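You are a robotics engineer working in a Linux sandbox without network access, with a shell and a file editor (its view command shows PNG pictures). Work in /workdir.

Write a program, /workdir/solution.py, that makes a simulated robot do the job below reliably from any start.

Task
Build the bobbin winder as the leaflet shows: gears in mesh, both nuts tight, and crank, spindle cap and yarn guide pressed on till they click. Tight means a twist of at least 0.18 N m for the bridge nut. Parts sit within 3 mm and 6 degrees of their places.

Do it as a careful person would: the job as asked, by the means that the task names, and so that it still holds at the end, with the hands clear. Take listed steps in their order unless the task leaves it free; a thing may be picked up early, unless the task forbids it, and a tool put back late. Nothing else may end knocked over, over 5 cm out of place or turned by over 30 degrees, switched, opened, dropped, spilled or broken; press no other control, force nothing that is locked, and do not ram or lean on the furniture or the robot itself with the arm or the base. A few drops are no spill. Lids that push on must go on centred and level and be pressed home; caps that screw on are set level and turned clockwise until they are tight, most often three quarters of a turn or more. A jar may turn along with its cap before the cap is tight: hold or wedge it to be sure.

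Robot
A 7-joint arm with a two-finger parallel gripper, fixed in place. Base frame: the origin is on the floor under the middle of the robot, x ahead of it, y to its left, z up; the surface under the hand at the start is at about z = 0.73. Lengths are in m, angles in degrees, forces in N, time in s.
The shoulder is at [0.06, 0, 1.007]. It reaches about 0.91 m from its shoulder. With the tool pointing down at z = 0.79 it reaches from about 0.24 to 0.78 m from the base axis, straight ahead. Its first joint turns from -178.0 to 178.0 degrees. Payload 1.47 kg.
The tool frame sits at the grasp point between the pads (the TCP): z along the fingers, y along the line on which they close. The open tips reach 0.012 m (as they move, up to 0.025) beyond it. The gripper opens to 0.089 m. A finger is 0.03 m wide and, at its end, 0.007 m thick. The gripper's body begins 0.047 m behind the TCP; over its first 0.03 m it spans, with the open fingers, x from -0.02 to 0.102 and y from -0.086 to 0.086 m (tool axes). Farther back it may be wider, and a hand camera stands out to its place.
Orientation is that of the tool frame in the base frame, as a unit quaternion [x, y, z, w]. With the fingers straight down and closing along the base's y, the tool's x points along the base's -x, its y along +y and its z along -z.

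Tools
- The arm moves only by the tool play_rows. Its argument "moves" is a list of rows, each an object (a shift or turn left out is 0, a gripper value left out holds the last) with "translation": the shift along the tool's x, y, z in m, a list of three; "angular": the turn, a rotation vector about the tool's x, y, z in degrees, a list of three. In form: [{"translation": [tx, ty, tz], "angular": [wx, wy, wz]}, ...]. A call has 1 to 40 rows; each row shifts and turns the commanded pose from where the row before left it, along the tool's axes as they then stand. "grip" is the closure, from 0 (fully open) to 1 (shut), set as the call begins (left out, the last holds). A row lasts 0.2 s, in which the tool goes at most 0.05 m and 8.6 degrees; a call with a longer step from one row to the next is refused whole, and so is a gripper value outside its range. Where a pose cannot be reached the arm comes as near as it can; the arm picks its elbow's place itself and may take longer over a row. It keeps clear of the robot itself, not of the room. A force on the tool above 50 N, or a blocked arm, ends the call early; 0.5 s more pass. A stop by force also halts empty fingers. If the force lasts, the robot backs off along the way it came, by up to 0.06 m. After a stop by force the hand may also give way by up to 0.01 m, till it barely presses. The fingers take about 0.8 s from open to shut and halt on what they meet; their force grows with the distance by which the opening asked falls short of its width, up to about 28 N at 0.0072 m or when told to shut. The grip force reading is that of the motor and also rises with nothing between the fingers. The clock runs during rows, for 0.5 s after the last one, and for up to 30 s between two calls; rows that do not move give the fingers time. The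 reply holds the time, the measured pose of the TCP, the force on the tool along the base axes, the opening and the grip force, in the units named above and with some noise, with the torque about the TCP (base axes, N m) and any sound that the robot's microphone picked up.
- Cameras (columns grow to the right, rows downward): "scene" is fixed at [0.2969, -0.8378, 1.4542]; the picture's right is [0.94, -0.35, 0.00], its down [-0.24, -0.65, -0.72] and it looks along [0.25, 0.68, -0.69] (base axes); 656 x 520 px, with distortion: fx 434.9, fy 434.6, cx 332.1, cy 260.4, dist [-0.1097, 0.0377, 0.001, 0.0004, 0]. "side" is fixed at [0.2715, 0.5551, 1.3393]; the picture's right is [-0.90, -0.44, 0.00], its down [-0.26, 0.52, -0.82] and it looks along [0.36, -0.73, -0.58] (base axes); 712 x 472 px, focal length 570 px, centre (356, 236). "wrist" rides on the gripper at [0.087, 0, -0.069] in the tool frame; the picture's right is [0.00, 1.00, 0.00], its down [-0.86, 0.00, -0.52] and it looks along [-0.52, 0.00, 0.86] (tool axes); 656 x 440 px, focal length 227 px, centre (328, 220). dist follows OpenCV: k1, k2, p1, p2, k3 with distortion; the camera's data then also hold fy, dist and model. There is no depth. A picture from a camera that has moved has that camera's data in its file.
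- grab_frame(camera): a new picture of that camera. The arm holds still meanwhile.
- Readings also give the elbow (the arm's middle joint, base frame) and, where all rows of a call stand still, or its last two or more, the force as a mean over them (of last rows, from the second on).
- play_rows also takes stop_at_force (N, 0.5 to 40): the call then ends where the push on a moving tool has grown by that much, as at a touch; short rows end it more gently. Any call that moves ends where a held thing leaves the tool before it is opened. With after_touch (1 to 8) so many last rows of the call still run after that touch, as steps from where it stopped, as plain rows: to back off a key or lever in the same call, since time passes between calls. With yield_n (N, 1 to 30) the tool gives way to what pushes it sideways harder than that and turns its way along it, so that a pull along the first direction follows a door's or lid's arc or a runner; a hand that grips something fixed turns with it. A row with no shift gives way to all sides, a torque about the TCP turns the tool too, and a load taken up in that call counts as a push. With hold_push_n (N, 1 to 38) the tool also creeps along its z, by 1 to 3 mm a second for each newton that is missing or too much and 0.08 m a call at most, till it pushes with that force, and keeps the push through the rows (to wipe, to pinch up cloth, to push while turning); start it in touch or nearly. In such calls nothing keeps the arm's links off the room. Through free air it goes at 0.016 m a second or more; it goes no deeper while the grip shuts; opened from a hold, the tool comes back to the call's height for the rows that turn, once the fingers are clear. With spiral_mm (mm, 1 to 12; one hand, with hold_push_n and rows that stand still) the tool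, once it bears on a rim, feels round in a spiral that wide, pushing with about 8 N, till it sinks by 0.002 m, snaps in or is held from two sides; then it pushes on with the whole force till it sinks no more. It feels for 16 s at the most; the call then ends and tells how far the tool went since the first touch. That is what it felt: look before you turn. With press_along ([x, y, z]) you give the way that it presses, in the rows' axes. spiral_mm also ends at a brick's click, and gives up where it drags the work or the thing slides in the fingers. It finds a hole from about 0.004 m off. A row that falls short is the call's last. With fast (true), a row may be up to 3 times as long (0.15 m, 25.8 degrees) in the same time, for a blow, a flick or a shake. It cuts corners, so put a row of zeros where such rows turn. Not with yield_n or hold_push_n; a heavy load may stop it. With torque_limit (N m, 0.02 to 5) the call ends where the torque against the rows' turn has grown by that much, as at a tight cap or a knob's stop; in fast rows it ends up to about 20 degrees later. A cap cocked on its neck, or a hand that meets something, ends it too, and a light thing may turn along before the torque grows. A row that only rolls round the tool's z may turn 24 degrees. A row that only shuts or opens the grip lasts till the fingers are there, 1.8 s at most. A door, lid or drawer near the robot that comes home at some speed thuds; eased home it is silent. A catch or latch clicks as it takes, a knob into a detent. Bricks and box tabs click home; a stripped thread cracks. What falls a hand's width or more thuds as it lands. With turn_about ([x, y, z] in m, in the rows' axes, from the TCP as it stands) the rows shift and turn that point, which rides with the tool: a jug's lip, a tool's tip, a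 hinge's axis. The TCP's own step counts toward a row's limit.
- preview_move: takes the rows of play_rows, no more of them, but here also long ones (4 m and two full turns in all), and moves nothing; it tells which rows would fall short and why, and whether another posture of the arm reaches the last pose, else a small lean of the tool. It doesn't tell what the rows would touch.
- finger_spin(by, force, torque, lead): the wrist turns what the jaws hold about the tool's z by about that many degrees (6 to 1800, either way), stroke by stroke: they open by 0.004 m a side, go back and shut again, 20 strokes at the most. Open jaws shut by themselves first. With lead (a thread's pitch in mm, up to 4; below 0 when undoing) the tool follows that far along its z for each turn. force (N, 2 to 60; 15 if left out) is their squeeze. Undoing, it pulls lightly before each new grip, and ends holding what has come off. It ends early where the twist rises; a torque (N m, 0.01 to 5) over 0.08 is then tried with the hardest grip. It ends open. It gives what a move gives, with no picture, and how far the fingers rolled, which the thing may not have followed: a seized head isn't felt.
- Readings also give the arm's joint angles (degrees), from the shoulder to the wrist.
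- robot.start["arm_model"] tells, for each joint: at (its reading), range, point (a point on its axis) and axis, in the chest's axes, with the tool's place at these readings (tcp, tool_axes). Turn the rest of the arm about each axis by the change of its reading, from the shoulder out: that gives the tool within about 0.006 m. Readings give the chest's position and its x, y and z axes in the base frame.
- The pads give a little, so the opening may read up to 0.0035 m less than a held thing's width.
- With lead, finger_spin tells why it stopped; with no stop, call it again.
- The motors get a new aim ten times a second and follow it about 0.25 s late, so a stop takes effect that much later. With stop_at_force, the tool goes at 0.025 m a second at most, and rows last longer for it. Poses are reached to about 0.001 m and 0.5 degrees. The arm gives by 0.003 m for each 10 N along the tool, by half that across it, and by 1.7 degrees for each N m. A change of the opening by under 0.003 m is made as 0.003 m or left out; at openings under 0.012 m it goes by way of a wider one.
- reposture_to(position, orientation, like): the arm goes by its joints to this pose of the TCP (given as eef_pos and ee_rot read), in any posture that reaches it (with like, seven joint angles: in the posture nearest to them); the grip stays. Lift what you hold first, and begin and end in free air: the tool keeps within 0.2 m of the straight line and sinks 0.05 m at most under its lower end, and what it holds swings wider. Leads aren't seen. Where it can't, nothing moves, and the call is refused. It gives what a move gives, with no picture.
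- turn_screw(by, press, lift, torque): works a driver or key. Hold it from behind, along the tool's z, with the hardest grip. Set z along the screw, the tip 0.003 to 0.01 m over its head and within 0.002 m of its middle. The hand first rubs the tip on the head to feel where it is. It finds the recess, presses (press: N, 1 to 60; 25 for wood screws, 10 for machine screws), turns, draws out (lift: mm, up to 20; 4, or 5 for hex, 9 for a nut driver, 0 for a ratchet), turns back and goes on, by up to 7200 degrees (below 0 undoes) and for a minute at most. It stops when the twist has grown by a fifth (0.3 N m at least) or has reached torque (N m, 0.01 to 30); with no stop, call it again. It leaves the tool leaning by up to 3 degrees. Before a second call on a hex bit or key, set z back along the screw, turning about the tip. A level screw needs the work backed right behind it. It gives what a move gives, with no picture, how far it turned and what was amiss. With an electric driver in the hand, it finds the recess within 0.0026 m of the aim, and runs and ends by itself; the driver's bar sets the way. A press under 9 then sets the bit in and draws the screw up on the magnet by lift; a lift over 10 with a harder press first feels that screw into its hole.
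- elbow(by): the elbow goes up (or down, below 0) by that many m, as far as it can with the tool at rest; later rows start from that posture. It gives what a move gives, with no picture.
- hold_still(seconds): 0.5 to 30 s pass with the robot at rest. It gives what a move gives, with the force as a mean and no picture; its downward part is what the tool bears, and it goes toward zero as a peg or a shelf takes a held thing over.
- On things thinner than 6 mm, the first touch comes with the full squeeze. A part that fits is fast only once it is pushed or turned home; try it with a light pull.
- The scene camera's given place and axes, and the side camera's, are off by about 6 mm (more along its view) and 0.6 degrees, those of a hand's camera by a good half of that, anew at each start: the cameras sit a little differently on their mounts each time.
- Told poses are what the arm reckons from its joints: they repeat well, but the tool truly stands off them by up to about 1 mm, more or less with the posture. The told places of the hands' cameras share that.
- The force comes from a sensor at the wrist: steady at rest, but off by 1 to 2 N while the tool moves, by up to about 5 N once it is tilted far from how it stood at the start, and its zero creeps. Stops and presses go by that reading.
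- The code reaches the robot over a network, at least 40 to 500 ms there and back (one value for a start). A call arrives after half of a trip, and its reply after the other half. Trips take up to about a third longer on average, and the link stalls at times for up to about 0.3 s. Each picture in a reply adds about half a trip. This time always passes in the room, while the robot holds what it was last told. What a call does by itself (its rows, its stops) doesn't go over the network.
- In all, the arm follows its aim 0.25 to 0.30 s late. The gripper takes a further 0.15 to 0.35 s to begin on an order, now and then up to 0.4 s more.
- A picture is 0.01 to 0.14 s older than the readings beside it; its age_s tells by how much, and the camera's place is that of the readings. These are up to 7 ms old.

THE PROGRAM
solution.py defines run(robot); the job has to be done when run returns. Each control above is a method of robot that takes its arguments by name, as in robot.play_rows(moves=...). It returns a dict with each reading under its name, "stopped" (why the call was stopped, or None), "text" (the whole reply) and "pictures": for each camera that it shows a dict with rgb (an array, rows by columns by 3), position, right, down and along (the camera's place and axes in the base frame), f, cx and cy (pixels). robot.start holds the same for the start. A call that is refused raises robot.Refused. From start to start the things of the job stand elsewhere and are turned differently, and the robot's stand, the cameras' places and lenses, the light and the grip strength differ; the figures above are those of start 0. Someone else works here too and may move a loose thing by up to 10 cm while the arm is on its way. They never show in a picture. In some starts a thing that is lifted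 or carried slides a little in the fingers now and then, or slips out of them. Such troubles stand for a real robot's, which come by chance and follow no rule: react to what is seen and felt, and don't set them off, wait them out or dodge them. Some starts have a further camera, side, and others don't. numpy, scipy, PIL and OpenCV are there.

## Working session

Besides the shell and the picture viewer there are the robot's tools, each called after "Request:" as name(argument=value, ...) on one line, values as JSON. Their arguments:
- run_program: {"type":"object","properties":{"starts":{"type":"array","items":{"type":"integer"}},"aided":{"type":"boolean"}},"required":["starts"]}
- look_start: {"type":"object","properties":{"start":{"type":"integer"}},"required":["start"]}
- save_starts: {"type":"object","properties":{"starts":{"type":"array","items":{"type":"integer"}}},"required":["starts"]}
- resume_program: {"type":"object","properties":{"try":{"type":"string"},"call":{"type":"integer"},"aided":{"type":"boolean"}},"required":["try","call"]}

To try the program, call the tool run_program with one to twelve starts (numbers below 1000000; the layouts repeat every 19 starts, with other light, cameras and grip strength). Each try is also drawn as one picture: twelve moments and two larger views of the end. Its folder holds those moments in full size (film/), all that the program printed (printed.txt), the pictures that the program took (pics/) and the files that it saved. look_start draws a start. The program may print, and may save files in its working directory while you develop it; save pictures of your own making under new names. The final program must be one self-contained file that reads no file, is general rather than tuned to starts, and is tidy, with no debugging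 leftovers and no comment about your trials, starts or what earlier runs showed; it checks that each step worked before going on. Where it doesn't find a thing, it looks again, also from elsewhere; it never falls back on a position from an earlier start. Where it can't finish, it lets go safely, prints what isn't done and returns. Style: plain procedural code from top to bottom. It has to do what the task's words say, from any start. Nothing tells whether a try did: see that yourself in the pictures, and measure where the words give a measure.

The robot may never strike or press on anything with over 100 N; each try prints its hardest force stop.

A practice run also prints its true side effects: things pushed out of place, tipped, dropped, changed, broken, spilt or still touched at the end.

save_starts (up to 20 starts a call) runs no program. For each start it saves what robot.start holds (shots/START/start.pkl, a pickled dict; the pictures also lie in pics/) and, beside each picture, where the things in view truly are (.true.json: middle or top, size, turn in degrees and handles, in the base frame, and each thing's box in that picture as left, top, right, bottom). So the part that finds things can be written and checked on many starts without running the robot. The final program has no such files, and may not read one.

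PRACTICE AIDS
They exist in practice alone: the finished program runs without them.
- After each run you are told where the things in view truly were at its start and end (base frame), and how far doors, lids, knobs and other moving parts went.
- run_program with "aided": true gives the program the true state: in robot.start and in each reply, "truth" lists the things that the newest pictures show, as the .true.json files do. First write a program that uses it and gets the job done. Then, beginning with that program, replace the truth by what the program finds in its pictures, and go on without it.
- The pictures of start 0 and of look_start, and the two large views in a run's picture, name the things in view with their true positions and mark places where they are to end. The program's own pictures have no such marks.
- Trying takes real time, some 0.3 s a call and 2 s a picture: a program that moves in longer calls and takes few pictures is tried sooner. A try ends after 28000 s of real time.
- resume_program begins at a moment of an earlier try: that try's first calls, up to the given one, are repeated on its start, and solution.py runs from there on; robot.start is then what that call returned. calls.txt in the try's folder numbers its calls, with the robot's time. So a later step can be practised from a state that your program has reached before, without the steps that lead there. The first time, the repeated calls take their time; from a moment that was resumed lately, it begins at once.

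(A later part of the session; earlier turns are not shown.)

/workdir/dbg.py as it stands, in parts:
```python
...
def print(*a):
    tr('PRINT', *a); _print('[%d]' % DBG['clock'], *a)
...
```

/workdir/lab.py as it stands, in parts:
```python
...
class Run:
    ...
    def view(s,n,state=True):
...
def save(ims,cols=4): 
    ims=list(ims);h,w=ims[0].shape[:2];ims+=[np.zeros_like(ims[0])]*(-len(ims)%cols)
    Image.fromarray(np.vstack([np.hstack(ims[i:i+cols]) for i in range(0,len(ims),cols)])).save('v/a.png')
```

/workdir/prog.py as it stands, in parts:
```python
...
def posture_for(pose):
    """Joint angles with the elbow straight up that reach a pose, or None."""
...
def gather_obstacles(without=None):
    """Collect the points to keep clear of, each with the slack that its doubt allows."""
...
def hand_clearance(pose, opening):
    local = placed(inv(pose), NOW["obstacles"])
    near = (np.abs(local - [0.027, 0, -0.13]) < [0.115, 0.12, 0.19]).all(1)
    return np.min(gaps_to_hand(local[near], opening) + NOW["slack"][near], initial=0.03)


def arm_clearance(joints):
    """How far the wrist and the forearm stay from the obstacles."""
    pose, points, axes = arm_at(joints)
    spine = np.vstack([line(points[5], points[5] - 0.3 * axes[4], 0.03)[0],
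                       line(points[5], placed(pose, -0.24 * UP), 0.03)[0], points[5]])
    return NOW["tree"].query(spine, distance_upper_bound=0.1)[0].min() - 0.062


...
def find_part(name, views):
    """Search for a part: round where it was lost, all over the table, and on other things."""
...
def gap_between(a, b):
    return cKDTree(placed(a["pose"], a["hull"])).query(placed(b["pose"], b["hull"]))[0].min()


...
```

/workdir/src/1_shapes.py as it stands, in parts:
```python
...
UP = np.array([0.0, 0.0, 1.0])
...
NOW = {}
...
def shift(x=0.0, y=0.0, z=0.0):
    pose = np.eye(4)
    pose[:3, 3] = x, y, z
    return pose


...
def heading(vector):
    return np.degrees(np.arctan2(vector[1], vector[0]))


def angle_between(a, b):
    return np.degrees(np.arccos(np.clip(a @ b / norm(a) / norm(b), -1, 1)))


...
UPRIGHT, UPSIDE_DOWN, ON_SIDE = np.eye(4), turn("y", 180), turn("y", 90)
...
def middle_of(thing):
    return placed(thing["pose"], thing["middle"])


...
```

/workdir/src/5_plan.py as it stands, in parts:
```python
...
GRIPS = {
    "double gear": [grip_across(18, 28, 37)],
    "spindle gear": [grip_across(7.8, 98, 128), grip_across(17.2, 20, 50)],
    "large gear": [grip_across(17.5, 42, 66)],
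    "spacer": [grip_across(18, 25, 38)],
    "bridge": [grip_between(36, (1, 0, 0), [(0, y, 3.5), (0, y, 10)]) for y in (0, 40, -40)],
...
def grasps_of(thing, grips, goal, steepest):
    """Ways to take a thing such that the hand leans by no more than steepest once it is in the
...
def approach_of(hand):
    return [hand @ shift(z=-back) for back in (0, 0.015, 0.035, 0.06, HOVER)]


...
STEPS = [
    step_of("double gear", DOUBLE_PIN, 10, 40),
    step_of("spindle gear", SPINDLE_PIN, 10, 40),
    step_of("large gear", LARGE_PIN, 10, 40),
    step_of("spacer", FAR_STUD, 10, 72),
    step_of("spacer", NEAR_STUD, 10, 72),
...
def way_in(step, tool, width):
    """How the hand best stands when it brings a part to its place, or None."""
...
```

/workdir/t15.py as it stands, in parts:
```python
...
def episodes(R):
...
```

```bash
cd /workdir && cat src/6_job.py
```

```text
# ------------------------------------------------- keeping track of things

WANTED = ["base", "leaflet"] + [step["name"] for step in STEPS]


def loose_parts():
    return [thing for thing in NOW["things"] if not thing["fitted"] and thing is not NOW["held"]]


def views_from(poses):
    views = []
    for pose in poses:
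        try:
            travel(pose, WIDEST)
            views.append(look())
        except Setback as setback:
            print(f"One view is left out: {setback}.")
    return views


def views_of_table(offset):
    """Pictures from two arcs round the shoulder."""
    centre = shift(*NOW["shoulder"][:2], TABLE + 0.25)
    return views_from([centre @ turn("z", bearing + offset) @ hand_pose([radius, 0, 0], 0, 30)
                       for radius, bearings in ((0.38, (48, 16, -16, -48)),
                                                (0.63, (-50, -25, 0, 25, 50)))
                       for bearing in bearings])


def views_of_place(point, height):
    """Pictures of one place from three sides."""
    centre = shift(*point[:2], TABLE + height) @ turn("z", bearing_of(point))
    poses = [centre @ turn("z", azimuth) @ hand_pose([-back, 0, 0], 0, tilt)
             for azimuth, back, tilt in ((-90, 0.02, 0), (0, 0.03, 0), (0, 0.1, 30), (90, 0.02, 0))]
    return views_from([pose for pose in poses if posture_for(pose) is not None])


def move_winder(pose):
    """Give the base plate a new pose, and take along what is fitted to it."""
    change = pose @ inv(NOW["base"]["pose"])
    for thing in NOW["things"]:
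        if thing is NOW["base"] or "step" in thing:
            thing["pose"] = change @ thing["pose"]


def find_base(views):
    """Find the base plate, and learn from its edges how the camera sits on its mount."""
    known, NOW["things"] = NOW["things"], []
    base = search("base", views)
    NOW["things"] = known
    if base is None:
        raise Setback("the base plate isn't in sight")
    if NOW["base"] is None:
        NOW["base"] = dict(base, fitted=True)
        known.append(NOW["base"])
        fit(NOW["base"], views, (5, 5, 0, 0, 0, 3), (9, 7, 5, 4, 3, 2, 1.5, 1.5),
            mount_play=MOUNT_PLAY)
        views += views_of_place(middle_of(base), 0.19)
        fit(NOW["base"], views, (3, 3, 0, 0, 0, 1), (4, 3, 2, 1.5, 1.5, 1.5), mount_play=MOUNT_PLAY)
    else:
        turned = base["pose"][:3, 1] @ NOW["base"]["pose"][:3, 1] < 0
        move_winder(base["pose"] @ turn("z", 180 * turned))
        follow_base(views_of_place(middle_of(base), 0.24))


def follow_base(views):
    """Keep track of the base plate, which may get pushed; tell whether the pictures show it."""
    base = NOW["base"]
    before = base["pose"]
    settle(base, views, (3, 3, 0, 0, 0, 1))
    seen, shown = base["pose"], rating(base, views) > 0.27
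    base["pose"] = before
    if shown and norm(placed(seen - before, base["rim"]), axis=1).max() > (1 + 2 / len(views)) * MM:
        move_winder(seen)
    return shown


def is_there(thing, views):
    """Fit a loose thing anew, and tell whether the pictures bear it out."""
    before = thing["pose"]
    settle(thing, views)
    if rating(thing, views) > 0.27:
        return True
    thing["pose"] = before
    return thing["trusted"]


def check_loose_parts(views, parts):
    """Forget those of the parts that the pictures should show and don't; tell if there are any."""
    known = len(NOW["things"])
    for thing in parts:
        shown = [view for view in best_views(thing, views) if share_in_sight(thing, view) > 0.7]
        before = thing["pose"]
        if shown and not is_there(thing, shown):
            lose(thing)
        elif norm(thing["pose"][:3, 3] - before[:3, 3]) < 3 * MM:
            thing["pose"] = before
    return len(NOW["things"]) < known


def missing():
    names = [thing["name"] for thing in NOW["things"]]
    return [name for name in KIT for _ in range(WANTED.count(name) - names.count(name))]


def find_part(name, views):
    """Search for a part: round where it was lost, all over the table, and on other things."""
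    if name not in NOW["lost"]:
        usual = KIT[name]["rests"][:2 if name == "crank" else 1]
        return search(name, views, rests=usual) or search(name, views)
    area = NOW["lost"][name][:2] + np.array([[-0.15], [0.15]])
    found = [search(name, views, area)]
    if not found[0] or found[0]["rating"] < 0.6:
        found += [search(name, views), search(name, views, area, askew=True)]
    return max(filter(None, found), key=lambda thing: thing["rating"] - 0.05 * thing["askew"],
               default=None)


def take_stock():
    """Look the table over, and find whatever isn't known or is no longer where it was."""
    views = views_of_table((0, 9, -9)[NOW["surveys"] % 3])
    NOW["surveys"] += 1
    if not views:
        raise Setback("the table can't be looked over")
    if NOW["base"] is None:
        map_table(views)
    if NOW["base"] is None or not follow_base(best_views(NOW["base"], views)):
        find_base(views)
    check_loose_parts(views, loose_parts())
    for place in NOW["lost"].values():
        views += views_of_place(place, 0.21)
    for name in missing():
        thing = find_part(name, views)
        if thing:
            # A part that turns up where it was missed merely looks odd from some sides.
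            thing["trusted"] = norm(middle_of(thing) - NOW["lost"].pop(name, UP)) < 4 * MM
            NOW["things"].append(thing)
        if thing and name == "leaflet":
            thing["fitted"] = True
            close_off(thing)
    map_clutter(views)
    NOW["in doubt"] = False


# ------------------------------------------------------ taking and putting

def gap_between(a, b):
    return cKDTree(placed(a["pose"], a["hull"])).query(placed(b["pose"], b["hull"]))[0].min()


def choose_part(step):
    """A loose part for a step, or one that is in its way, and the grasp to take it with."""
    if not any(thing["name"] == step["name"] for thing in loose_parts()):
        take_stock()
    parts = [thing for thing in loose_parts() if thing["name"] == step["name"]]
    parts.sort(key=lambda thing: norm(middle_of(thing) - place_of(step)[:3, 3]))
    for planner in (grasp_to_fit, grasp_to_move):
        for thing in parts:
            gather_obstacles(thing)
            grasp = planner(thing, step)
            if grasp:
                return thing, grasp
    for thing, other in product(parts, loose_parts()):
        if other["name"] != thing["name"] and gap_between(thing, other) < 0.04:
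            gather_obstacles(other)
            for grasp in ways_to_move(other, other["rests"][0]):
                return other, grasp
    for thing in parts:
        lose(thing)
    raise Setback(f"the {step['name']} " + ("can't be reached" if parts else "isn't in sight"))


def lift_clear(least):
    """Lift the held part straight up, at least so far, and till it is off any pin."""
    thing = NOW["held"]
    gather_obstacles()
    outline = cKDTree(placed(thing["pose"], thing["hull"])[:, :2])
    near = outline.query(NOW["obstacles"][:, :2], distance_upper_bound=0.01)[0] < 0.01
    rise = max(least, np.max(NOW["obstacles"][near, 2], initial=TABLE) + 0.015 - bottom_of(thing))
    if rise > 0 and feel_way(shift(z=rise) @ NOW["hand"], 15, 5 * MM) > 0.015 and NOW["stopped"]:
        raise Setback(f"the {thing['name']} doesn't come free")


def take(thing, grasp):
    """Close in on a part, looking twice on the way, grip it and lift it."""
    if not stands(thing["pose"]):
        thing["pose"] = grasp["twin"]
    hand = grasp["twin"] @ grasp["tool"]
    travel(hand @ shift(z=-HOVER), grasp["opening"])
    for _ in range(2):
        view = look()
        near = [other for other in loose_parts() if other is not thing
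                and norm(middle_of(other) - middle_of(thing)) < 0.15 + other["size"]]
        gone = not is_there(thing, [view])
        if gone:
            lose(thing)
        if check_loose_parts([view], near) or gone:
            NOW["in doubt"] = True
            raise Setback("something is no longer where it was")
        planned, hand = hand, turned_like(thing, grasp["twin"]) @ grasp["tool"]
        if norm((hand - planned)[:3, 3]) > 6 * MM:
            raise Setback(f"the {thing['name']} stands a little elsewhere")
        reach(hand @ shift(z=-0.035))
    if feel_way(hand, step=4 * MM) > 3 * MM:
        raise Setback(f"the fingers met something beside the {thing['name']}")
    set_opening(0)
    if abs(NOW["opening"] - grasp["width"]) > 3.5 * MM:
        NOW["in vain"].append((thing["name"], middle_of(thing)))
        lose(thing)
        raise Setback(f"the fingers didn't get hold of the {thing['name']}")
    centred = shift(y=-(inv(NOW["hand"]) @ hand)[1, 3])
    thing.update({"in hand": centred @ inv(NOW["hand"]) @ thing["pose"], "width": grasp["width"],
                  "on table": grasp.get("down", grasp["twin"]) @ grasp["tool"], "askew": False})
    NOW["held"] = thing
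    lift_clear(0.03)


def let_go():
    """Open the fingers a little and draw them back."""
    thing, hand = NOW["held"], NOW["hand"]
    NOW["held"] = None
    set_opening(thing["width"] + RELEASE_ROOM)
    move(hand @ shift(z=-0.06), 0.012)
    return thing


def resting(thing, pose):
    """The pose nearest to this one in which a thing rests on the table."""
    ups = [rest[2, :3] for rest in thing["rests"]]
    if thing["period"] < 360:
        ups = [placed(turn("z", heading(pose[2]) - heading(up)), up) for up in ups]
    up = pose[:3, :3] @ max(ups, key=lambda up: up @ pose[2, :3])
    pose = turned_about(placed(pose, thing["middle"]), spin(np.cross(up, UP))) @ pose
    return shift(z=TABLE - placed(pose, thing["hull"])[:, 2].min()) @ pose


def set_down(hand):
    """Set the part down on the table, with the hand at about this pose."""
    thing = NOW["held"]
    pose = resting(thing, hand @ thing["in hand"])
    hand = pose @ inv(thing["in hand"])
    travel(shift(z=0.025) @ hand)
    if feel_way(shift(z=-7 * MM) @ hand, 3, 2 * MM) > 18 * MM:
        NOW["clutter"] = np.vstack([NOW["clutter"], placed(thing["pose"], thing["hull"]) - 0.01 * UP])
        raise Setback(f"something lies where the {thing['name']} was to be set down")
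    let_go()["pose"] = pose


def put_aside():
    """Set the held part down on a free spot, or else where it was taken."""
    thing = NOW["held"]
    lift_clear(0)
    stance = resting(thing, thing["on table"] @ thing["in hand"])
    downs = [way_down(shift(*(spot - placed(stance, thing["middle"])) * [1, 1, 0]) @ stance,
                      inv(thing["in hand"]), thing["width"], 0.03, range(0, 360, 15))
             for spot in free_spots(thing)]
    set_down(next((down["hand"] for down in downs if down), thing["on table"]))


def get_clear():
    """After a setback: put down what is held, and take the hand away from the work."""
    for tries_left in range(4, 0, -1):
        try:
            play([STILL] * 4)
            if NOW["held"] and tries_left > 1:
                put_aside()
            elif NOW["held"]:
                feel_way(shift(z=TABLE - bottom_of(NOW["held"])) @ NOW["hand"], 3)
                lose(let_go())
            else:
                if NOW["grip"] == 1:
                    set_opening(NOW["opening"] + RELEASE_ROOM)
                reach(NOW["hand"] @ shift(z=-0.05))
            return
        except Setback as setback:
            print(f"While getting clear: {setback}.")


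# ---------------------------------------------------------------- building

ATTEMPTS = 10
TIGHT = 0.21  # N m, with a margin over the 0.18 that the bridge nuts need
DABS = [placed(turn("z", 360 * k / count), np.array([radius * MM, 0, 0]))
        for radius, count in ((0, 1), (1.7, 6), (3.2, 9)) for k in range(count)]


def rolling(angle, rate):
    """Rows that turn the hand about its own axis, clockwise as seen from behind it."""
    count = int(abs(angle) / rate) + 1
    return [dict(STILL, angular=[0, 0, float(angle / count)])] * count


def roll(angle, rate=20, nudge=np.zeros(3)):
    """Shift the hand by a nudge in the base's axes, and then roll it."""
    first = dict(STILL, translation=(nudge @ NOW["hand"][:3, :3]).tolist())
    play([first] + rolling(angle, rate) + [STILL])


def thread_on(step):
    """Bring the held part over its pin and lower it by feel till it rests."""
    thing = NOW["held"]
    gather_obstacles()
    way = way_in(step, inv(thing["in hand"]), thing["width"])
    if way is None:
        raise Setback(f"there is no room to bring the {thing['name']} in")
    over, hand = step["entry"] - step["rest"], way["hand"]
    travel(shift(z=over + 0.02) @ hand)
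    view = look()
    if share_in_sight(NOW["base"], view) > 0.3 and rating(NOW["base"], [view]) < 0.2:
        NOW["in doubt"] = True
        raise Setback("the base plate is no longer where it was")
    reach(shift(z=over + 5 * MM) @ hand)
    guide = thing["name"] == "yarn guide"
    for attempt in range(len(DABS) if guide else 8):
        # A part may have slid in the fingers, so it may touch a little early or late.
        feel_way(shift(z=-8 * MM) @ hand)
        height = NOW["hand"][2, 3] - hand[2, 3]
        if height < -7 * MM and not (NOW["stopped"] or step["falls"]):
            break
        if height < min(6.5 * MM, 0.6 * over):
            return
        if guide:
            # Rubbing would tip it in the fingers, so it dabs round the socket's hole instead.
            hand = shift(*DABS[attempt]) @ way["hand"]
        elif "gear" in thing["name"] and height < over - 8 * MM:
            # Turn till the teeth find their gaps, and ease back so that their flanks come free.
            side, angle = (-1) ** attempt, min(thing["period"], 24)
            play(rolling(side * angle, 1.5) + rolling(-side * 2.4, 0.5) + [STILL] * 2, hold_push_n=4)
            hand = hand @ turn("z", side * (angle - 2.4))
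            continue
        else:
            play([STILL] * 5, hold_push_n=8, spiral_mm=5, press_along=(-hand[2, :3]).tolist())
            hand = shift(*(NOW["hand"] - hand)[:2, 3]) @ hand
        reach(shift(z=NOW["hand"][2, 3] - hand[2, 3] + 1.5 * MM) @ hand, 1)
    NOW["in doubt"] = True
    raise Setback(f"the {thing['name']} doesn't go home")


def is_seated(thing, views):
    seat = thing["pose"]
    settle(thing, views, (1.5, 1.5, 1.5, 0, 0, 2), 2 * MM)
    seen = rating(thing, views) > 0.3 and norm((thing["pose"] - seat)[:3, 3]) < 9 * MM
    thing["pose"] = turned_like(dict(thing, pose=seat), thing["pose"])
    return seen


def check_seat(thing):
    """Look whether a part that has been let go is at its place; if in doubt, from all sides."""
    view = look()
    if follow_base([view]) and is_seated(thing, [view]) or thing["trusted"]:
        return
    views = views_of_place(middle_of(thing), 0.24)
    NOW["in doubt"] = not follow_base(views)
    thing["trusted"] = is_seated(thing, best_views(thing, views))
    if thing["trusted"]:
        raise Setback(f"the {thing['name']} was hard to see")
    lose(thing)
    raise Setback(f"the {thing['name']} isn't at its place")


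def hand_over(thing, height, width, yaws):
    """Bring the hand over a fitted part and look at it; tell the pose at which the fingertips,
    this far apart, stand at this height on the part."""
    gather_obstacles(thing)
    way = way_down(thing["pose"] @ shift(z=height + fingertip(width)), POINTING_DOWN, width,
                   0.05, yaws)
    if way is None:
        raise Setback(f"there is no room for the hand at the {thing['name']}")
    before = thing["pose"]
    travel(shift(z=0.05) @ way["hand"], width + RELEASE_ROOM if width else 0)
    check_seat(thing)
    return shift(*(thing["pose"] - before)[:3, 3]) @ way["hand"]


def free_roll(hand, opening, step):
    """How far the hand can roll one way before it nears something or the end of its wrist."""
    angle = 0
    while (abs(NOW["joints"][6] + angle + step) < 120
           and hand_clearance(hand @ turn("z", angle + step), opening) > 3 * MM):
        angle += step
    return angle


def nut_stroke(hand, angle):
    """Grip the nut, turn it, open and roll back; tell the twist at the end of the turn."""
    width, free = GRIPS["nut"][0]["width"], NOW["hand"][:3, 3]
    set_opening(0)
    if abs(NOW["opening"] - width) > 3.5 * MM:
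        raise Setback("the fingers didn't get hold of the nut")
    gripping, sink = NOW["hand"][:3, 3], (0.4 + angle / 360) * MM
    roll(angle, 12, -sink * UP)
    # The nut draws the hand toward its stud: the next stroke begins nearer to there.
    drawn = (gripping + NOW["hand"][:3, 3]) / 2 - free
    twist = NOW["twist"]
    set_opening(width + RELEASE_ROOM)
    twist = NOW["twist"] - twist
    roll(-angle, 20, 0.6 * np.r_[drawn[:2], hand[2, 3] - free[2]] + sink * UP)
    return twist


def tighten(nut):
    """Run a nut down its thread, stroke by stroke, till the wrist feels that it is tight."""
    width = GRIPS["nut"][0]["width"]
    across = heading((inv(NOW["base"]["pose"]) @ nut["pose"])[:, 0])
    hand = hand_over(nut, 3.5 * MM - nut["step"]["loose"], width, np.arange(0, 360, 30) - across)
    reach(shift(z=0.02) @ hand)
    if feel_way(hand, step=4 * MM) > 3 * MM:
        raise Setback("the fingers met something beside the nut")
    gather_obstacles(nut)
    ahead, back = [free_roll(hand, width + PICK_ROOM, step) for step in (3, -3)]
    stroke, stiff = max(ahead - back, 20), 0
    roll(back)
    for _ in range(int(4000 / stroke)):
        stiff += nut_stroke(hand, min(stroke, 60) if stiff else stroke) > 0.06
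        if stiff < 2:
            continue
        start = NOW["hand"]
        note(NOW["robot"].finger_spin(by=min(stroke, 60), force=28, torque=TIGHT, lead=1))
        NOW["grip"], tight = None, "torque asked" in (NOW["stopped"] or "")
        play([STILL] * 2)
        if tight:
            move(shift(z=0.06) @ NOW["hand"], 0.012)
            return
        move(start, 0.004)
        stiff = 1
    raise Setback("the nut isn't tight")


def press_home(thing):
    """Press on a part with shut fingers, harder and harder, till it clicks."""
    hand = hand_over(thing, thing["step"]["press at"], 0, range(0, 360, 15))
    reach(shift(z=0.015) @ hand)
    feel_way(shift(z=-5 * MM) @ hand, 3)
    # Under a push the arm gives outward; leaning the push inward makes up for that.
    inward = unit((NOW["shoulder"] - hand[:3, 3]) * [1, 1, 0])
    along = unit((0.2 * inward - UP) @ hand[:3, :3]).tolist()
    for force in (12, 20, 27, 33, 38, 38):
        if not NOW["clicked"]:
            play([STILL] * 6, hold_push_n=force, press_along=along)
    reach(shift(z=0.05) @ hand, 3)
    if not NOW["clicked"]:
        raise Setback(f"the {thing['name']} hasn't clicked")


def put_in_place(step):
    """Fetch the part of a step, by way of the table if need be, and put it on its pin."""
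    for _ in range(4):
        thing, grasp = choose_part(step)
        take(thing, grasp)
        if "down" not in grasp:
            break
        set_down(thing["on table"])
    else:
        raise Setback(f"the {thing['name']} can't be taken the right way")
    NOW["clicked"] = False
    thread_on(step)
    let_go()
    seat = turned_like(dict(thing, pose=shift(z=step["loose"]) @ place_of(step)), thing["pose"])
    thing.update(pose=seat, fitted=True, trusted=False, step=step)
    check_seat(thing)
    return thing


def do_step(step):
    for _ in range(ATTEMPTS):
        try:
            if NOW["in doubt"]:
                take_stock()
            thing = next((thing for thing in NOW["things"] if thing.get("step") is step), None)
            thing = thing or put_in_place(step)
            if step["name"] == "nut":
                tighten(thing)
            elif step["press at"]:
                press_home(thing)
            thing["pose"] = shift(z=-step["loose"]) @ thing["pose"]
            return True
        except Setback as setback:
            print(f"Beginning again: {setback}.")
            get_clear()
    return False


def run(robot):
    NOW.update({"robot": robot, "things": [], "held": None, "base": None, "lost": {}, "surveys": 0,
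                "in vain": [], "in doubt": True, "clicked": False, "grip": None,
                "clutter": np.zeros((0, 3))})
    learn_arm(robot.start)
    note(robot.start)
    learn_mount(robot.start["pictures"]["wrist"])
    left = list(STEPS)
    while left and do_step(left[0]):
        left.pop(0)
    get_clear()
    if left:
        print("Not done: " + ", ".join(step["name"] for step in left) + ".")
    else:
        print("The bobbin winder is built.")
```

```bash
cd /workdir && cat dbg.py exp_drop.py t15.py lab.py ed.py rs.sh tv.sh
```

```text
# ======================= DEV WRAPPER
import pickle, time, traceback
np.set_printoptions(precision=4, suppress=True, linewidth=220)
DBG = dict(views=[], f=open('trace.txt', 'w'), clock=0, n=0, truth=[], depth=0)
_print = print
def tr(*a):
    _print('%4d %6.1f' % (DBG['n'], DBG['clock']), ' ' * DBG['depth'], *a, file=DBG['f'], flush=True)
def print(*a):
    tr('PRINT', *a); _print('[%d]' % DBG['clock'], *a)
SKIP = ('clock','eef_pos','ee_rot','force','wrist_torque','opening','grip_force','joint angles','elbow','chest position','chest axes','mean force')
class Spy:
    def __init__(s, robot): s.r = robot; s.start = robot.start; s.Refused = robot.Refused
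    def __getattr__(s, name):
        def call(**k):
            try: r = getattr(s.r, name)(**k)
            except s.Refused as e: tr('REFUSED', name, e, k); raise
            DBG['n'] += 1
            if 'truth' in r: DBG['truth'] = r['truth']
            if name != 'grab_frame':
                DBG['clock'] = r['clock']
                txt = ' / '.join(l.split('; the commanded')[0].replace('the force on the tool changed by as much as was asked', 'touch')[:200] for l in r['text'].split('\n') if l.split(':')[0] not in SKIP and 'joints allow' not in l)
                o = {a: (round(b, 2) if isinstance(b, float) else b) for a, b in k.items() if a in ('grip', 'stop_at_force', 'hold_push_n', 'spiral_mm')}
                tr('.', name[:4], len(k.get('moves', [])), *['%s=%s' % (a[:6], b) for a, b in o.items()], 'p', r['eef_pos'], 'F', r['force'], 'Tz', r['wrist_torque'][2], 'o', r['opening'], 'g', r['grip_force'], 'q', [round(x) for x in r['joint angles']], txt)
            return r
        return call
NAMES = {'winder base': 'base', 'wooden bobbin': 'bobbin', 'bridge nut': 'nut'}
def versus(thing):
    T = [t for t in DBG['truth'] if NAMES.get(t['name'], t['name']) == thing['name']]
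    if not T: return ''
    c = middle_of(thing); t = min(T, key=lambda t: norm(c - t['centre']))
    return 'err %s tilt %s' % (((c - t['centre']) * 1e3).round(1), t['tilt'])
def six(p): return (p[:3, 3] * 1e3).round(1).tolist() + np.degrees(rotation_vector(p)).round(1).tolist()
def wrap(name, before=None, after=None):
    f = globals()[name]
    def g(*a, **k):
        if before: tr(name.upper(), before(*a, **k))
        DBG['depth'] += 1; t0 = time.time()
        try: r = f(*a, **k)
        finally: DBG['depth'] -= 1
        if after: tr(name.upper(), '->', after(r, *a, **k), '(%.0fs)' % (time.time() - t0))
        return r
    globals()[name] = g
def _look(v):
    DBG['views'].append(dict(n=DBG['n'], hand=v['hand'], opening=v['opening'], truth=DBG['truth'], mount=NOW['mount'], held=NOW['held'] and NOW['held']['name'],
        things=[(t['name'], t['pose'], t['fitted']) for t in NOW['things']]))
    DBG['view'] = v
    return len(DBG['views']) - 1, held_err()
def hd(h): return 'az %d tilt %d' % (heading(h[:, 0]), angle_between(h[:3, 2], -UP) * np.sign(h[2, 0] + 1e-9))
wrap('look', after=_look)
wrap('do_step', lambda s: s['name'], lambda r, s: r)
wrap('take_stock', lambda: missing(), lambda r: (missing(), six(inv(DBG['m0']) @ NOW['mount'])))
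wrap('search', after=lambda r, n, *a, **k: r and '%s %.2f %s up %.0f askew %s' % (n, r['rating'], middle_of(r), angle_between(r['pose'][:3, 2], UP), r['askew']))
wrap('choose_part', after=lambda r, s: (middle_of(r[0]), hd(r[1]['twin'] @ r[1]['tool']), round(r[1]['opening'], 3), 'down' in r[1] and r[1]['down'][:2, 3]))
wrap('is_there', after=lambda r, t, v, *a: '%s %s %.2f %s' % (t['name'], r, rating(t, v), versus(t)))
def held_err():
    t = NOW['held']; return versus(dict(t, pose=NOW['hand'] @ t['in hand'])) if t else ''
wrap('is_seated', after=lambda r, t, v: '%s %s %s' % (t['name'], r, versus(t)))
wrap('follow_base', after=lambda r, v: '%s %.2f %s' % (r, rating(NOW['base'], v), versus(NOW['base'])))
wrap('move_winder', lambda p: ((p - NOW['base']['pose'])[:3, 3] * 1e3).round(1))
wrap('nut_stroke', after=lambda r, h, a: '%d %.2f' % (a, r))
_rating = rating
def rating(t, v):
    r = _rating(t, v)
    if 'step' in t: tr('RATING', t['name'], '%.2f' % r, len(v))
    return r
wrap('feel_way', after=lambda r, *a, **k: 'short %.1f' % (r * 1e3))
for n in ('set_down', 'thread_on', 'let_go', 'get_clear'): wrap(n, lambda *a: '')
for n in ('tighten', 'press_home'): wrap(n, lambda *a: '', lambda r, *a: r)
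wrap('learn_mount', after=lambda r, p: DBG.update(m0=NOW['mount']))
_run = run
def run(robot):
    try: _run(Spy(robot))
    except Exception: print(traceback.format_exc()[-900:])
    finally:
        pickle.dump(dict(views=DBG['views'], start={k: v for k, v in robot.start.items() if k != 'pictures'}, wood=NOW.get('wood'), table=NOW.get('table'), clutter=NOW.get('clutter')), open('log.pkl', 'wb'))

import random
DROP = dict(armed=False, done=set())
ATTEMPTS = 4
_thread_on = thread_on
def thread_on(step):
    rnd = DROP.setdefault('rnd', random.Random(int(NOW['wood'].sum() * 1e5)))
    DROP['armed'] = id(step) not in DROP['done'] and rnd.random() < 0.5
    DROP['done'].add(id(step))
    try: _thread_on(step)
    finally: DROP['armed'] = False
_swing = swing_to
def swing_to(pose, joints, halvings=2):
    if DROP['armed'] and NOW['held']:
        DROP['armed'] = False
        share = max(0.05, 1 - DROP['rnd'].uniform(0.015, 0.14) / norm((pose - NOW['hand'])[:3, 3]))
        j = NOW['joints'] + share * (joints - NOW['joints'])
        _swing(arm_at(j)[0], j)
        t = NOW['held']; NOW['held'] = None
        tr('DROP', t['name'], (placed(inv(NOW['base']['pose']), middle_of(t)) * 1e3).round())
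        set_opening(t['width'] + 0.012); set_opening(0); NOW['held'] = t; play([STILL])
    _swing(pose, joints, halvings)
def tighten(nut): pass
_find = find_part
def find_part(name, views):
    lost = name in NOW['lost']
    r = _find(name, views)
    if lost:
        T = {tuple(t['centre']): t for v in DBG['views'][-4:] for t in v['truth'] if NAMES.get(t['name'], t['name']) == name}
        tr('FOUND', name, r and ('%.2f' % r['rating'], r['askew'], (placed(inv(NOW['base']['pose']), middle_of(r)) * 1e3).round(), round(angle_between(r['pose'][:3, 2], UP))), 'TRUE', [((placed(inv(NOW['base']['pose']), np.array(c)) * 1e3).round(), t['tilt']) for c, t in T.items()])
    return r
# replay the search for a fallen part: t15.py run[:k] ...   (k-th take_stock after a loss; default last)
from lab import *
import re
def episodes(R):
    L=open(R.d+'/trace.txt').read().split('\n');out=[]
    for i,l in enumerate(L):
        m=re.search(r"TAKE_STOCK \['([a-z ]+)'\]",l)
        if m:
            ns=[]
            for x in L[i+1:]:
                if 'SEARCH' in x or 'TAKE_STOCK' in x or 'PRINT' in x and 'left out' not in x: break
                if 'LOOK' in x: ns.append(int(x.split()[0]))
            out.append((m.group(1),ns))
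    return out
def truth_of(name,V):
    T={tuple(t['centre']):t for v in V[-4:] for t in v['truth'] if NAMES.get(t['name'],t['name'])==name}
    T=[t for t in T.values() if not any(norm(middle_of(k)-t['centre'])<.012 for k in named(name))];return T[0] if T else None
if __name__=='__main__':
  ims=[]
  for a in sys.argv[1:]:
    R=Run(a.split(':')[0]);name,ns=episodes(R)[int((a+':-1').split(':')[1])];V=[R.view(n) for n in ns]
    T=truth_of(name,V);NOW['lost']={name:np.mean([v['hand'][:3,3] for v in V[-4:]],0)};t0=time.time()
    t=find_part(name,V)
    print(a,name,'true',(placed(inv(NOW['base']['pose']),np.array(T['centre']))*1e3).round(),T['tilt'],'found',t and ('%.2f'%t['rating'],t['askew'],((middle_of(t)-T['centre'])*1e3).round(),round(angle_between(t['pose'][:3,2],UP))),'%.0fs'%(time.time()-t0),end=' ')
    if t:
        ims+=[crop(v,t,size=260) for v in (best_views(t,V)*2)[:2]]
        NOW['things'].append(t);gather_obstacles(t);step=[s for s in STEPS if s['name']==name][-1];t0=time.time()
        g=grasp_to_fit(t,step) or grasp_to_move(t,step);print('grasp',g and ('down' in g,g['width'],round(angle_between((g['twin']@g['tool'])[:3,2],-UP))),'%.0fs'%(time.time()-t0))
    else:
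        x=thing_at(name,shift(*T['centre'])@shift(*-KIT[name]['middle']));ims+=[crop(v,x,size=260,things=[NOW['base']]) for v in V[-2:]];print()
  save(ims,6)
import glob,pickle,time,sys
from dev import sheet
from PIL import Image
exec(''.join(open(f).read() for f in sorted(glob.glob('src/*.py'))))
np.set_printoptions(precision=4,suppress=True,linewidth=200)
NAMES={'winder base':'base','wooden bobbin':'bobbin','bridge nut':'nut'}
def tpose(t):
    n=NAMES.get(t['name'],t['name']);K=KIT[n];y=t['yaw'];r=K['rests'][0]
    y={'base':y+90,'bridge':y+90,'yarn guide':y+90}.get(n,y)
    if n=='crank' and t['tilt']<45: r=K['rests'][2]
    return n,shift(*t['centre'][:2],TABLE)@turn('z',y)@r
def load(path):
    L=pickle.load(open(path,'rb'));V=[]
    for c in L:
        H=np.eye(4);H[:3,:3]=c['R'];H[:3,3]=c['p'];v=prepared(c,H,c['opening']);v.update(rgb=c['rgb'],tag=c['tag'],truth=c.get('truth'));V.append(v)
    NOW.update(mount=np.eye(4),things=[])
    T=[thing_at(*tpose(t)) for t in L[0].get('all',[]) if NAMES.get(t['name'],t['name']) in KIT]
    return L,V,T
def show(view,things,z=2,mask=True):
    I=cv2.resize(view['rgb'],None,fx=z,fy=z,interpolation=cv2.INTER_CUBIC)
    if mask:
        m=cv2.resize(free_of_hand(view),None,fx=z,fy=z)<.5;I[m]=I[m]*.6+[0,0,100]
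    for t in things:
        for u,v in (edges_in(t,view)[1]+.5)*z-.5: cv2.circle(I,(int(round(u)),int(round(v))),0,(255,0,255),-1)
    return I
def crop(view,t,half=None,size=300,things=None):
    c=pixels_of(view,middle_of(t));half=half or int(1.25*t['size']*view['f']/norm(middle_of(t)-camera_of(view)[:3,3]))+5
    z=size/2/half;M=np.array([[z,0,size/2-z*c[0]],[0,z,size/2-z*c[1]]])
    I=cv2.warpAffine(view['rgb'],M,(size,size),flags=cv2.INTER_CUBIC)
    for x in things or [t]:
        for u,v in edges_in(x,view)[1]*z+M[:,2]: cv2.circle(I,(int(round(u)),int(round(v))),0,(255,0,255),-1)
    return I
def mountstr(): return (NOW['mount'][:3,3]*1e3).round(1),np.degrees(rotation_vector(NOW['mount'])).round(2)

import json,os
class Run:
    def __init__(s,d):
        s.d=d=glob.glob(f'runs/{d}*')[0] if not os.path.isdir(d) else d;s.L=pickle.load(open(d+'/log.pkl','rb'));s.V=s.L['views'];learn_arm(s.L['start'])
        s.files={int(os.path.basename(f).split('_')[0]):f for f in glob.glob(d+'/pics/*_wrist.png')}
        s.byn={v['n']:v for v in s.V};F=[s.files[k] for k in sorted(s.files)][1:];s.files={v['n']:f for v,f in zip(s.V,F)};assert len(F)==len(s.V),(len(F),len(s.V))
    def view(s,n,state=True):
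        e=s.byn[n];f=s.files[n];c=json.load(open(f[:-3]+'json'));c['rgb']=np.array(Image.open(f).convert('RGB'))
        v=prepared(c,e['hand'],e['opening']);v.update(rgb=c['rgb'],truth=e['truth'],n=n)
        if state:
            T=[dict(thing_at(a,b),fitted=c) for a,b,c in e['things']]
            NOW.update(mount=e['mount'],things=T,wood=s.L['wood'],table=s.L['table'],clutter=s.L['clutter'],bumps=np.zeros((0,3)),hand=e['hand'],opening=e['opening'],lost={});NOW['in vain']=[]
            NOW['base']=([t for t in T if t['name']=='base']+[None])[0]
            H=[t for t in T if t['name']==e['held']];NOW['held']=min(H,key=lambda t:norm(middle_of(t)-e['hand'][:3,3])) if H else None
        return v
def named(n): return [t for t in NOW['things'] if t['name']==n]
def save(ims,cols=4): 
    ims=list(ims);h,w=ims[0].shape[:2];ims+=[np.zeros_like(ims[0])]*(-len(ims)%cols)
    Image.fromarray(np.vstack([np.hstack(ims[i:i+cols]) for i in range(0,len(ims),cols)])).save('v/a.png')
def edit(p,*pairs):
    s=open(p).read()
    for a,b in zip(pairs[::2],pairs[1::2]):
        if isinstance(a,tuple):
            i=s.index(a[0]);j=s.index(a[1],i) if a[1] else len(s);s=s[:i]+b+s[j:]
        else:
            assert s.count(a)==1,(p,a,s.count(a));s=s.replace(a,b)
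    open(p,'w').write(s)
#!/bin/bash
# rs.sh runprefix : short summary
for d in runs/$1*; do echo "== ${d#runs/} $(tail -1 $d/trace.txt | awk '{print $2}')s strokes $(grep -c NUT_STROKE $d/trace.txt) spins $(grep -c '\. fing' $d/trace.txt) refused $(grep -c REFUSED $d/trace.txt) base $(grep MOVE_WINDER $d/trace.txt | sed 's/.*MOVE_WINDER//; s/  */ /g' | tr -d '\n')"; grep PRINT $d/trace.txt | sed 's/  */ /g; s/PRINT//; s/Beginning again: //' | cut -c1-200; done
#!/bin/bash
# tv.sh run from to [grep -v pattern]
awk -v a=$2 -v b=$3 '$2>=a && $2<=b' runs/$1*/trace.txt | grep -v "${4:-LOOK}" | grep -v LOOK | sed 's/ q \[[^]]*\]//; s/  */ /g; s/, /,/g; s/stopped in row/row/; s/the tool went since the first touch/went/; s/it sank and bears again,or is held from two sides/sank/' | cut -c1-${W:-170}
```

```bash
cd /workdir && export OMP_NUM_THREADS=1 OPENBLAS_NUM_THREADS=1 && ./rs.sh 026_ | cut -c1-160 | head -70; grep -h "DROP\|FOUND" runs/026_start59/trace.txt runs/026_start52/trace.txt | cut -c1-200
```

```text
== 026_start52 867.1s strokes 0 spins 0 refused 0 base 
 144 304.9  the spacer slipped out of the fingers.
 187 374.3  the spacer isn't in sight.
 228 447.0  the spacer can't be reached.
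 317 634.0  the bridge slipped out of the fingers.
 360 701.8  the bridge can't be reached.
 402 777.4  the bridge can't be reached.
 443 851.9  the bridge can't be reached.
 447 867.1  Not done: bridge, nut, nut, crank, drive collar, bobbin, spindle cap, tension disc, yarn guide, tension weight.
== 026_start56 s strokes 0 spins 0 refused 0 base 
 57 125.6  the double gear slipped out of the fingers.
 101 197.6  ews), search(name, views, area, askew=True)]
== 026_start57 s strokes 0 spins 0 refused 0 base 
 47 91.2  something is no longer where it was.
 106 171.2  the double gear slipped out of the fingers.
 151 226.9  ews), search(name, views, area, askew=True)]
== 026_start58 s strokes 0 spins 0 refused 0 base 
 76 135.0  the spindle gear slipped out of the fingers.
 121 187.9  ews), search(name, views, area, askew=True)]
== 026_start59 888.8s strokes 0 spins 0 refused 3 base 
 142 273.9  the spacer slipped out of the fingers.
 366 686.8  the crank slipped out of the fingers.
 410 748.5  the crank can't be reached.
 451 809.7  the crank can't be reached.
 493 873.4  the crank can't be reached.
 499 888.8  Not done: crank, drive collar, bobbin, spindle cap, tension disc, yarn guide, tension weight.
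== 026_start60 s strokes 0 spins 0 refused 0 base 
 54 104.2  the double gear slipped out of the fingers.
 132 217.3  the spindle gear slipped out of the fingers.
 175 271.7  ews), search(name, views, area, askew=True)]
== 026_start64 s strokes 0 spins 0 refused 0 base 
 96 203.8  the spindle gear slipped out of the fingers.
 139 255.8  ews), search(name, views, area, askew=True)]
== 026_start69 s strokes 0 spins 0 refused 0 base 
 113 225.1  the large gear slipped out of the fingers.
 157 284.5  ews), search(name, views, area, askew=True)]
 139  270.0    DROP spacer [ 42.  34. 224.]
 186  337.0     FOUND spacer ('0.74', False, array([99., 15.,  9.]), 90) TRUE [(array([  0., 136.,  29.]), 0), (array([99., 16.,  9.]), 90)]
 363  682.8    DROP crank [-49. 129. 128.]
 410  748.5     FOUND crank ('0.69', False, array([-90., 130.,  20.]), 0) TRUE [(array([-91., 131.,  20.]), 0)]
 451  809.7     FOUND crank ('0.68', False, array([-91., 131.,  20.]), 0) TRUE [(array([-91., 131.,  20.]), 0)]
 493  873.4     FOUND crank ('0.68', False, array([-90., 131.,  20.]), 0) TRUE [(array([-91., 131.,  20.]), 0)]
 141  300.2    DROP spacer [ 22. -31. 195.]
 187  374.3     FOUND spacer None TRUE [(array([193., -94.,   9.]), 90), (array([ -0., 137.,  29.]), 0)]
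 228  447.0     FOUND spacer ('0.61', False, array([196., -95.,   9.]), 90) TRUE [(array([193., -94.,   9.]), 90), (array([ -0., 137.,  29.]), 0)]
 263  510.7     FOUND spacer ('0.66', True, array([194., -95.,   9.]), 89) TRUE [(array([193., -94.,   9.]), 90), (array([ -0., 137.,  29.]), 0)]
 314  629.2    DROP bridge [ 68.  37. 181.]
 360  701.8     FOUND bridge ('0.88', False, array([75., 33.,  5.]), 0) TRUE [(array([75., 34.,  5.]), 0)]
 402  777.4     FOUND bridge ('0.87', False, array([75., 33.,  5.]), 0) TRUE [(array([75., 34.,  5.]), 0)]
 443  851.9     FOUND bridge ('0.87', False, array([75., 33.,  5.]), 0) TRUE [(array([75., 34.,  5.]), 0)]
```

```bash
cd /workdir && export OMP_NUM_THREADS=1 OPENBLAS_NUM_THREADS=1 && timeout 550 python t15.py 026_start59 026_start52 026_start52:0
```

```text
026_start59 crank true [-91. 131.  20.] 0 found ('0.68', False, array([0., 0., 0.]), 0) 2s grasp None 2s
026_start52 bridge true [75. 34.  5.] 0 found ('0.87', False, array([-0., -1.,  0.]), 0) 3s grasp None 3s
026_start52:0 spacer true [193. -94.   9.] 90 found None 4s 
```

```bash
cd /workdir && export OMP_NUM_THREADS=1 OPENBLAS_NUM_THREADS=1 && cat > t16.py <<'E'
from t15 import *
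a=sys.argv[1]
R=Run(a.split(':')[0]);name,ns=episodes(R)[int((a+':-1').split(':')[1])];V=[R.view(n) for n in ns]
NOW['lost']={name:np.mean([v['hand'][:3,3] for v in V[-4:]],0)}
t=find_part(name,V);NOW['things'].append(t);gather_obstacles(t);step=[s for s in STEPS if s['name']==name][-1]
print(middle_of(t),heading(t['pose'][:,0]),'base',middle_of(NOW['base']))
for o in NOW['things']:
    if o is not t and gap_between(o,t)<.08: print(o['name'],round(gap_between(o,t),3))
c=NOW['clutter'];d=norm(c[:,:2]-middle_of(t)[:2],axis=1);print('clutter near',(d<.08).sum(),c[d<.08][:,2].max(initial=0))
def why(g):
    hand=g['twin']@g['tool'];P=approach_of(hand);P=P[:-1]+[shift(z=.03)@hand]+P[-1:]
    j=[posture_for(p) for p in (P[0],P[-1])]
    return hd(hand),g['width'],[round(hand_clearance(p,g['width']+.007)*1e3,1) for p in P],[x is not None and round(arm_clearance(x)*1e3) for x in j]
def hd(h): return 'az %d tilt %d' % (heading(h[:, 0]), angle_between(h[:3, 2], -UP) * np.sign(h[2, 0] + 1e-9))
for g in grasps_of(t,GRIPS[name][:1],UPRIGHT,1)[:10]: print('fit',why(g),way_in(step,g['tool'],g['width']) is not None)
ready=max(t['rests'],key=lambda r:r[2,2])
for g in grasps_of(t,GRIPS[name],ready,56)[:40]: print('move',why(g))
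save([cv2.resize(v['rgb'],(656,440)) for v in V[-4:]],2)
E
timeout 550 python t16.py 026_start59
```

```text
[0.4724 0.1411 0.75  ] 179.3542201965273 base [0.563  0.0104 0.7657]
base 0.006
bridge 0.051
large gear 0.036
spacer 0.049
nut 0.064
clutter near 71 0.752Traceback (most recent call last):
  File "/workdir/t16.py", line 15, in <module>
    for g in grasps_of(t,GRIPS[name][:1],UPRIGHT,1)[:10]: print('fit',why(g),way_in(step,g['tool'],g['width']) is not None)
                                                                      ~~~^^^
  File "/workdir/t16.py", line 13, in why
    return hd(hand),g['width'],[round(hand_clearance(p,g['width']+.007)*1e3,1) for p in P],[x is not None and round(arm_clearance(x)*1e3) for x in j]
                                                                                                              ~~~~~^^^^^^^^^^^^^^^^^^^^^^
OverflowError: cannot convert float infinity to integer
```

```bash
cd /workdir && export OMP_NUM_THREADS=1 OPENBLAS_NUM_THREADS=1 && sed -i 's/round(arm_clearance(x)\*1e3)/round(min(arm_clearance(x),.099)*1e3)/' t16.py && timeout 550 python t16.py 026_start59
```

```text
[0.4724 0.1411 0.75  ] 179.3542201965273 base [0.563  0.0104 0.7657]
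base 0.006
bridge 0.051
large gear 0.036
spacer 0.049
nut 0.064
clutter near 71 0.752
fit ('az 0 tilt 0', 0.024, [np.float64(-2.4), np.float64(1.3), np.float64(18.9), np.float64(30.0), np.float64(13.9), np.float64(30.0)], [99, 99]) True
fit ('az 179 tilt 0', 0.024, [np.float64(-2.4), np.float64(1.3), np.float64(18.9), np.float64(30.0), np.float64(13.9), np.float64(30.0)], [99, 99]) True
move ('az 0 tilt 0', 0.024, [np.float64(-2.4), np.float64(1.3), np.float64(18.9), np.float64(30.0), np.float64(13.9), np.float64(30.0)], [99, 99])
move ('az 89 tilt 0', 0.065, [np.float64(-0.6), np.float64(8.6), np.float64(23.6), np.float64(29.9), np.float64(20.9), np.float64(30.0)], [99, 99])
move ('az 0 tilt 14', 0.024, [np.float64(-2.3), np.float64(1.3), np.float64(20.9), np.float64(30.0), np.float64(14.8), np.float64(30.0)], [99, 99])
move ('az 0 tilt -14', 0.024, [np.float64(-2.4), np.float64(1.3), np.float64(18.0), np.float64(30.0), np.float64(12.9), np.float64(30.0)], [99, 99])
move ('az -90 tilt 0', 0.065, [np.float64(-0.6), np.float64(8.6), np.float64(23.6), np.float64(29.9), np.float64(20.9), np.float64(30.0)], [99, 99])
move ('az 89 tilt -14', 0.065, [np.float64(-1.5), np.float64(7.3), np.float64(23.8), np.float64(28.9), np.float64(20.9), np.float64(30.0)], [99, 99])
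move ('az 89 tilt 14', 0.065, [np.float64(-1.2), np.float64(10.0), np.float64(17.5), np.float64(28.4), np.float64(21.0), np.float64(30.0)], [99, 99])
move ('az 0 tilt 25', 0.024, [np.float64(-2.3), np.float64(2.7), np.float64(22.7), np.float64(30.0), np.float64(14.9), np.float64(30.0)], [99, 99])
move ('az 0 tilt -25', 0.024, [np.float64(-1.7), np.float64(1.3), np.float64(12.5), np.float64(20.6), np.float64(13.1), np.float64(22.4)], [99, 99])
move ('az 89 tilt -25', 0.065, [np.float64(-2.0), np.float64(8.6), np.float64(23.8), np.float64(29.0), np.float64(20.1), np.float64(30.0)], [99, 99])
move ('az 89 tilt 25', 0.065, [np.float64(-2.6), np.float64(8.5), np.float64(12.3), np.float64(23.9), np.float64(21.1), np.float64(30.0)], [99, 99])
move ('az 0 tilt -35', 0.024, [np.float64(-5.7), np.float64(-2.9), np.float64(2.7), np.float64(8.5), np.float64(12.1), np.float64(8.7)], [99, 99])
move ('az 0 tilt 35', 0.024, [np.float64(-2.3), np.float64(4.1), np.float64(23.4), np.float64(30.0), np.float64(14.0), np.float64(30.0)], [99, 99])
move ('az -90 tilt -14', 0.065, [np.float64(-1.2), np.float64(10.0), np.float64(17.5), np.float64(28.4), np.float64(21.0), np.float64(30.0)], [99, 99])
move ('az -90 tilt 14', 0.065, [np.float64(-1.5), np.float64(7.3), np.float64(23.8), np.float64(28.9), np.float64(20.9), np.float64(30.0)], [99, 99])
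move ('az 89 tilt -35', 0.065, [np.float64(-2.4), np.float64(7.2), np.float64(23.8), np.float64(29.8), np.float64(20.1), np.float64(30.0)], [99, 99])
move ('az 89 tilt 35', 0.065, [np.float64(-5.1), np.float64(3.1), np.float64(5.0), np.float64(18.9), np.float64(14.0), np.float64(30.0)], [99, 99])
move ('az 0 tilt -45', 0.024, [np.float64(-18.2), np.float64(-11.6), np.float64(-5.1), np.float64(-2.9), np.float64(2.7), np.float64(-1.7)], [99, 99])
move ('az 0 tilt 45', 0.024, [np.float64(-2.3), np.float64(4.5), np.float64(18.5), np.float64(30.0), np.float64(13.7), np.float64(30.0)], [99, 99])
move ('az -90 tilt -25', 0.065, [np.float64(-2.6), np.float64(8.5), np.float64(12.3), np.float64(23.9), np.float64(21.1), np.float64(30.0)], [99, 99])
move ('az -90 tilt 25', 0.065, [np.float64(-2.0), np.float64(8.6), np.float64(23.8), np.float64(29.0), np.float64(20.1), np.float64(30.0)], [99, 99])
move ('az 179 tilt 0', 0.024, [np.float64(-2.4), np.float64(1.3), np.float64(18.9), np.float64(30.0), np.float64(13.9), np.float64(30.0)], [99, 99])
move ('az 89 tilt -45', 0.065, [np.float64(-2.4), np.float64(5.8), np.float64(20.9), np.float64(30.0), np.float64(20.8), np.float64(30.0)], [99, 99])
move ('az 89 tilt 45', 0.065, [np.float64(-5.1), np.float64(-3.2), np.float64(3.9), np.float64(14.0), np.float64(7.4), np.float64(29.9)], [99, 99])
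move ('az 0 tilt 55', 0.024, [np.float64(-1.7), np.float64(5.7), np.float64(12.7), np.float64(23.3), np.float64(13.6), np.float64(30.0)], [False, 99])
move ('az -90 tilt -35', 0.065, [np.float64(-5.1), np.float64(3.1), np.float64(5.0), np.float64(18.9), np.float64(14.0), np.float64(30.0)], [99, 99])
move ('az -90 tilt 35', 0.065, [np.float64(-2.4), np.float64(7.2), np.float64(23.8), np.float64(29.8), np.float64(20.1), np.float64(30.0)], [99, 99])
move ('az 179 tilt 14', 0.024, [np.float64(-2.4), np.float64(1.3), np.float64(18.0), np.float64(30.0), np.float64(12.9), np.float64(30.0)], [99, 99])
move ('az 179 tilt -14', 0.024, [np.float64(-2.3), np.float64(1.3), np.float64(20.9), np.float64(30.0), np.float64(14.8), np.float64(30.0)], [99, 99])
move ('az 89 tilt 55', 0.065, [np.float64(-5.0), np.float64(-4.8), np.float64(-1.3), np.float64(6.3), np.float64(4.7), np.float64(15.9)], [99, 99])
move ('az -90 tilt -45', 0.065, [np.float64(-5.1), np.float64(-1.2), np.float64(4.7), np.float64(15.5), np.float64(8.8), np.float64(30.0)], [99, 99])
move ('az -90 tilt 45', 0.065, [np.float64(-2.4), np.float64(4.5), np.float64(20.0), np.float64(30.0), np.float64(20.8), np.float64(30.0)], [99, 99])
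move ('az 179 tilt 25', 0.024, [np.float64(-1.7), np.float64(1.3), np.float64(12.5), np.float64(20.6), np.float64(13.1), np.float64(22.4)], [99, 99])
move ('az 179 tilt -25', 0.024, [np.float64(-2.3), np.float64(2.7), np.float64(22.7), np.float64(30.0), np.float64(14.9), np.float64(30.0)], [99, 99])
move ('az -90 tilt 55', 0.065, [np.float64(-2.4), np.float64(2.1), np.float64(16.5), np.float64(30.0), np.float64(21.5), np.float64(30.0)], [99, 99])
move ('az 179 tilt -35', 0.024, [np.float64(-2.3), np.float64(4.1), np.float64(23.4), np.float64(30.0), np.float64(14.0), np.float64(30.0)], [99, 99])
move ('az 179 tilt 35', 0.024, [np.float64(-5.7), np.float64(-2.9), np.float64(2.7), np.float64(8.5), np.float64(12.1), np.float64(8.7)], [99, 99])
move ('az 179 tilt -45', 0.024, [np.float64(-2.3), np.float64(4.5), np.float64(18.5), np.float64(30.0), np.float64(13.7), np.float64(30.0)], [99, 99])
move ('az 179 tilt 45', 0.024, [np.float64(-18.2), np.float64(-11.6), np.float64(-5.1), np.float64(-2.9), np.float64(2.7), np.float64(-1.7)], [99, 99])
move ('az 179 tilt 55', 0.024, [np.float64(-26.4), np.float64(-20.2), np.float64(-8.3), np.float64(-5.3), np.float64(-5.9), np.float64(-3.1)], [99, False])
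```

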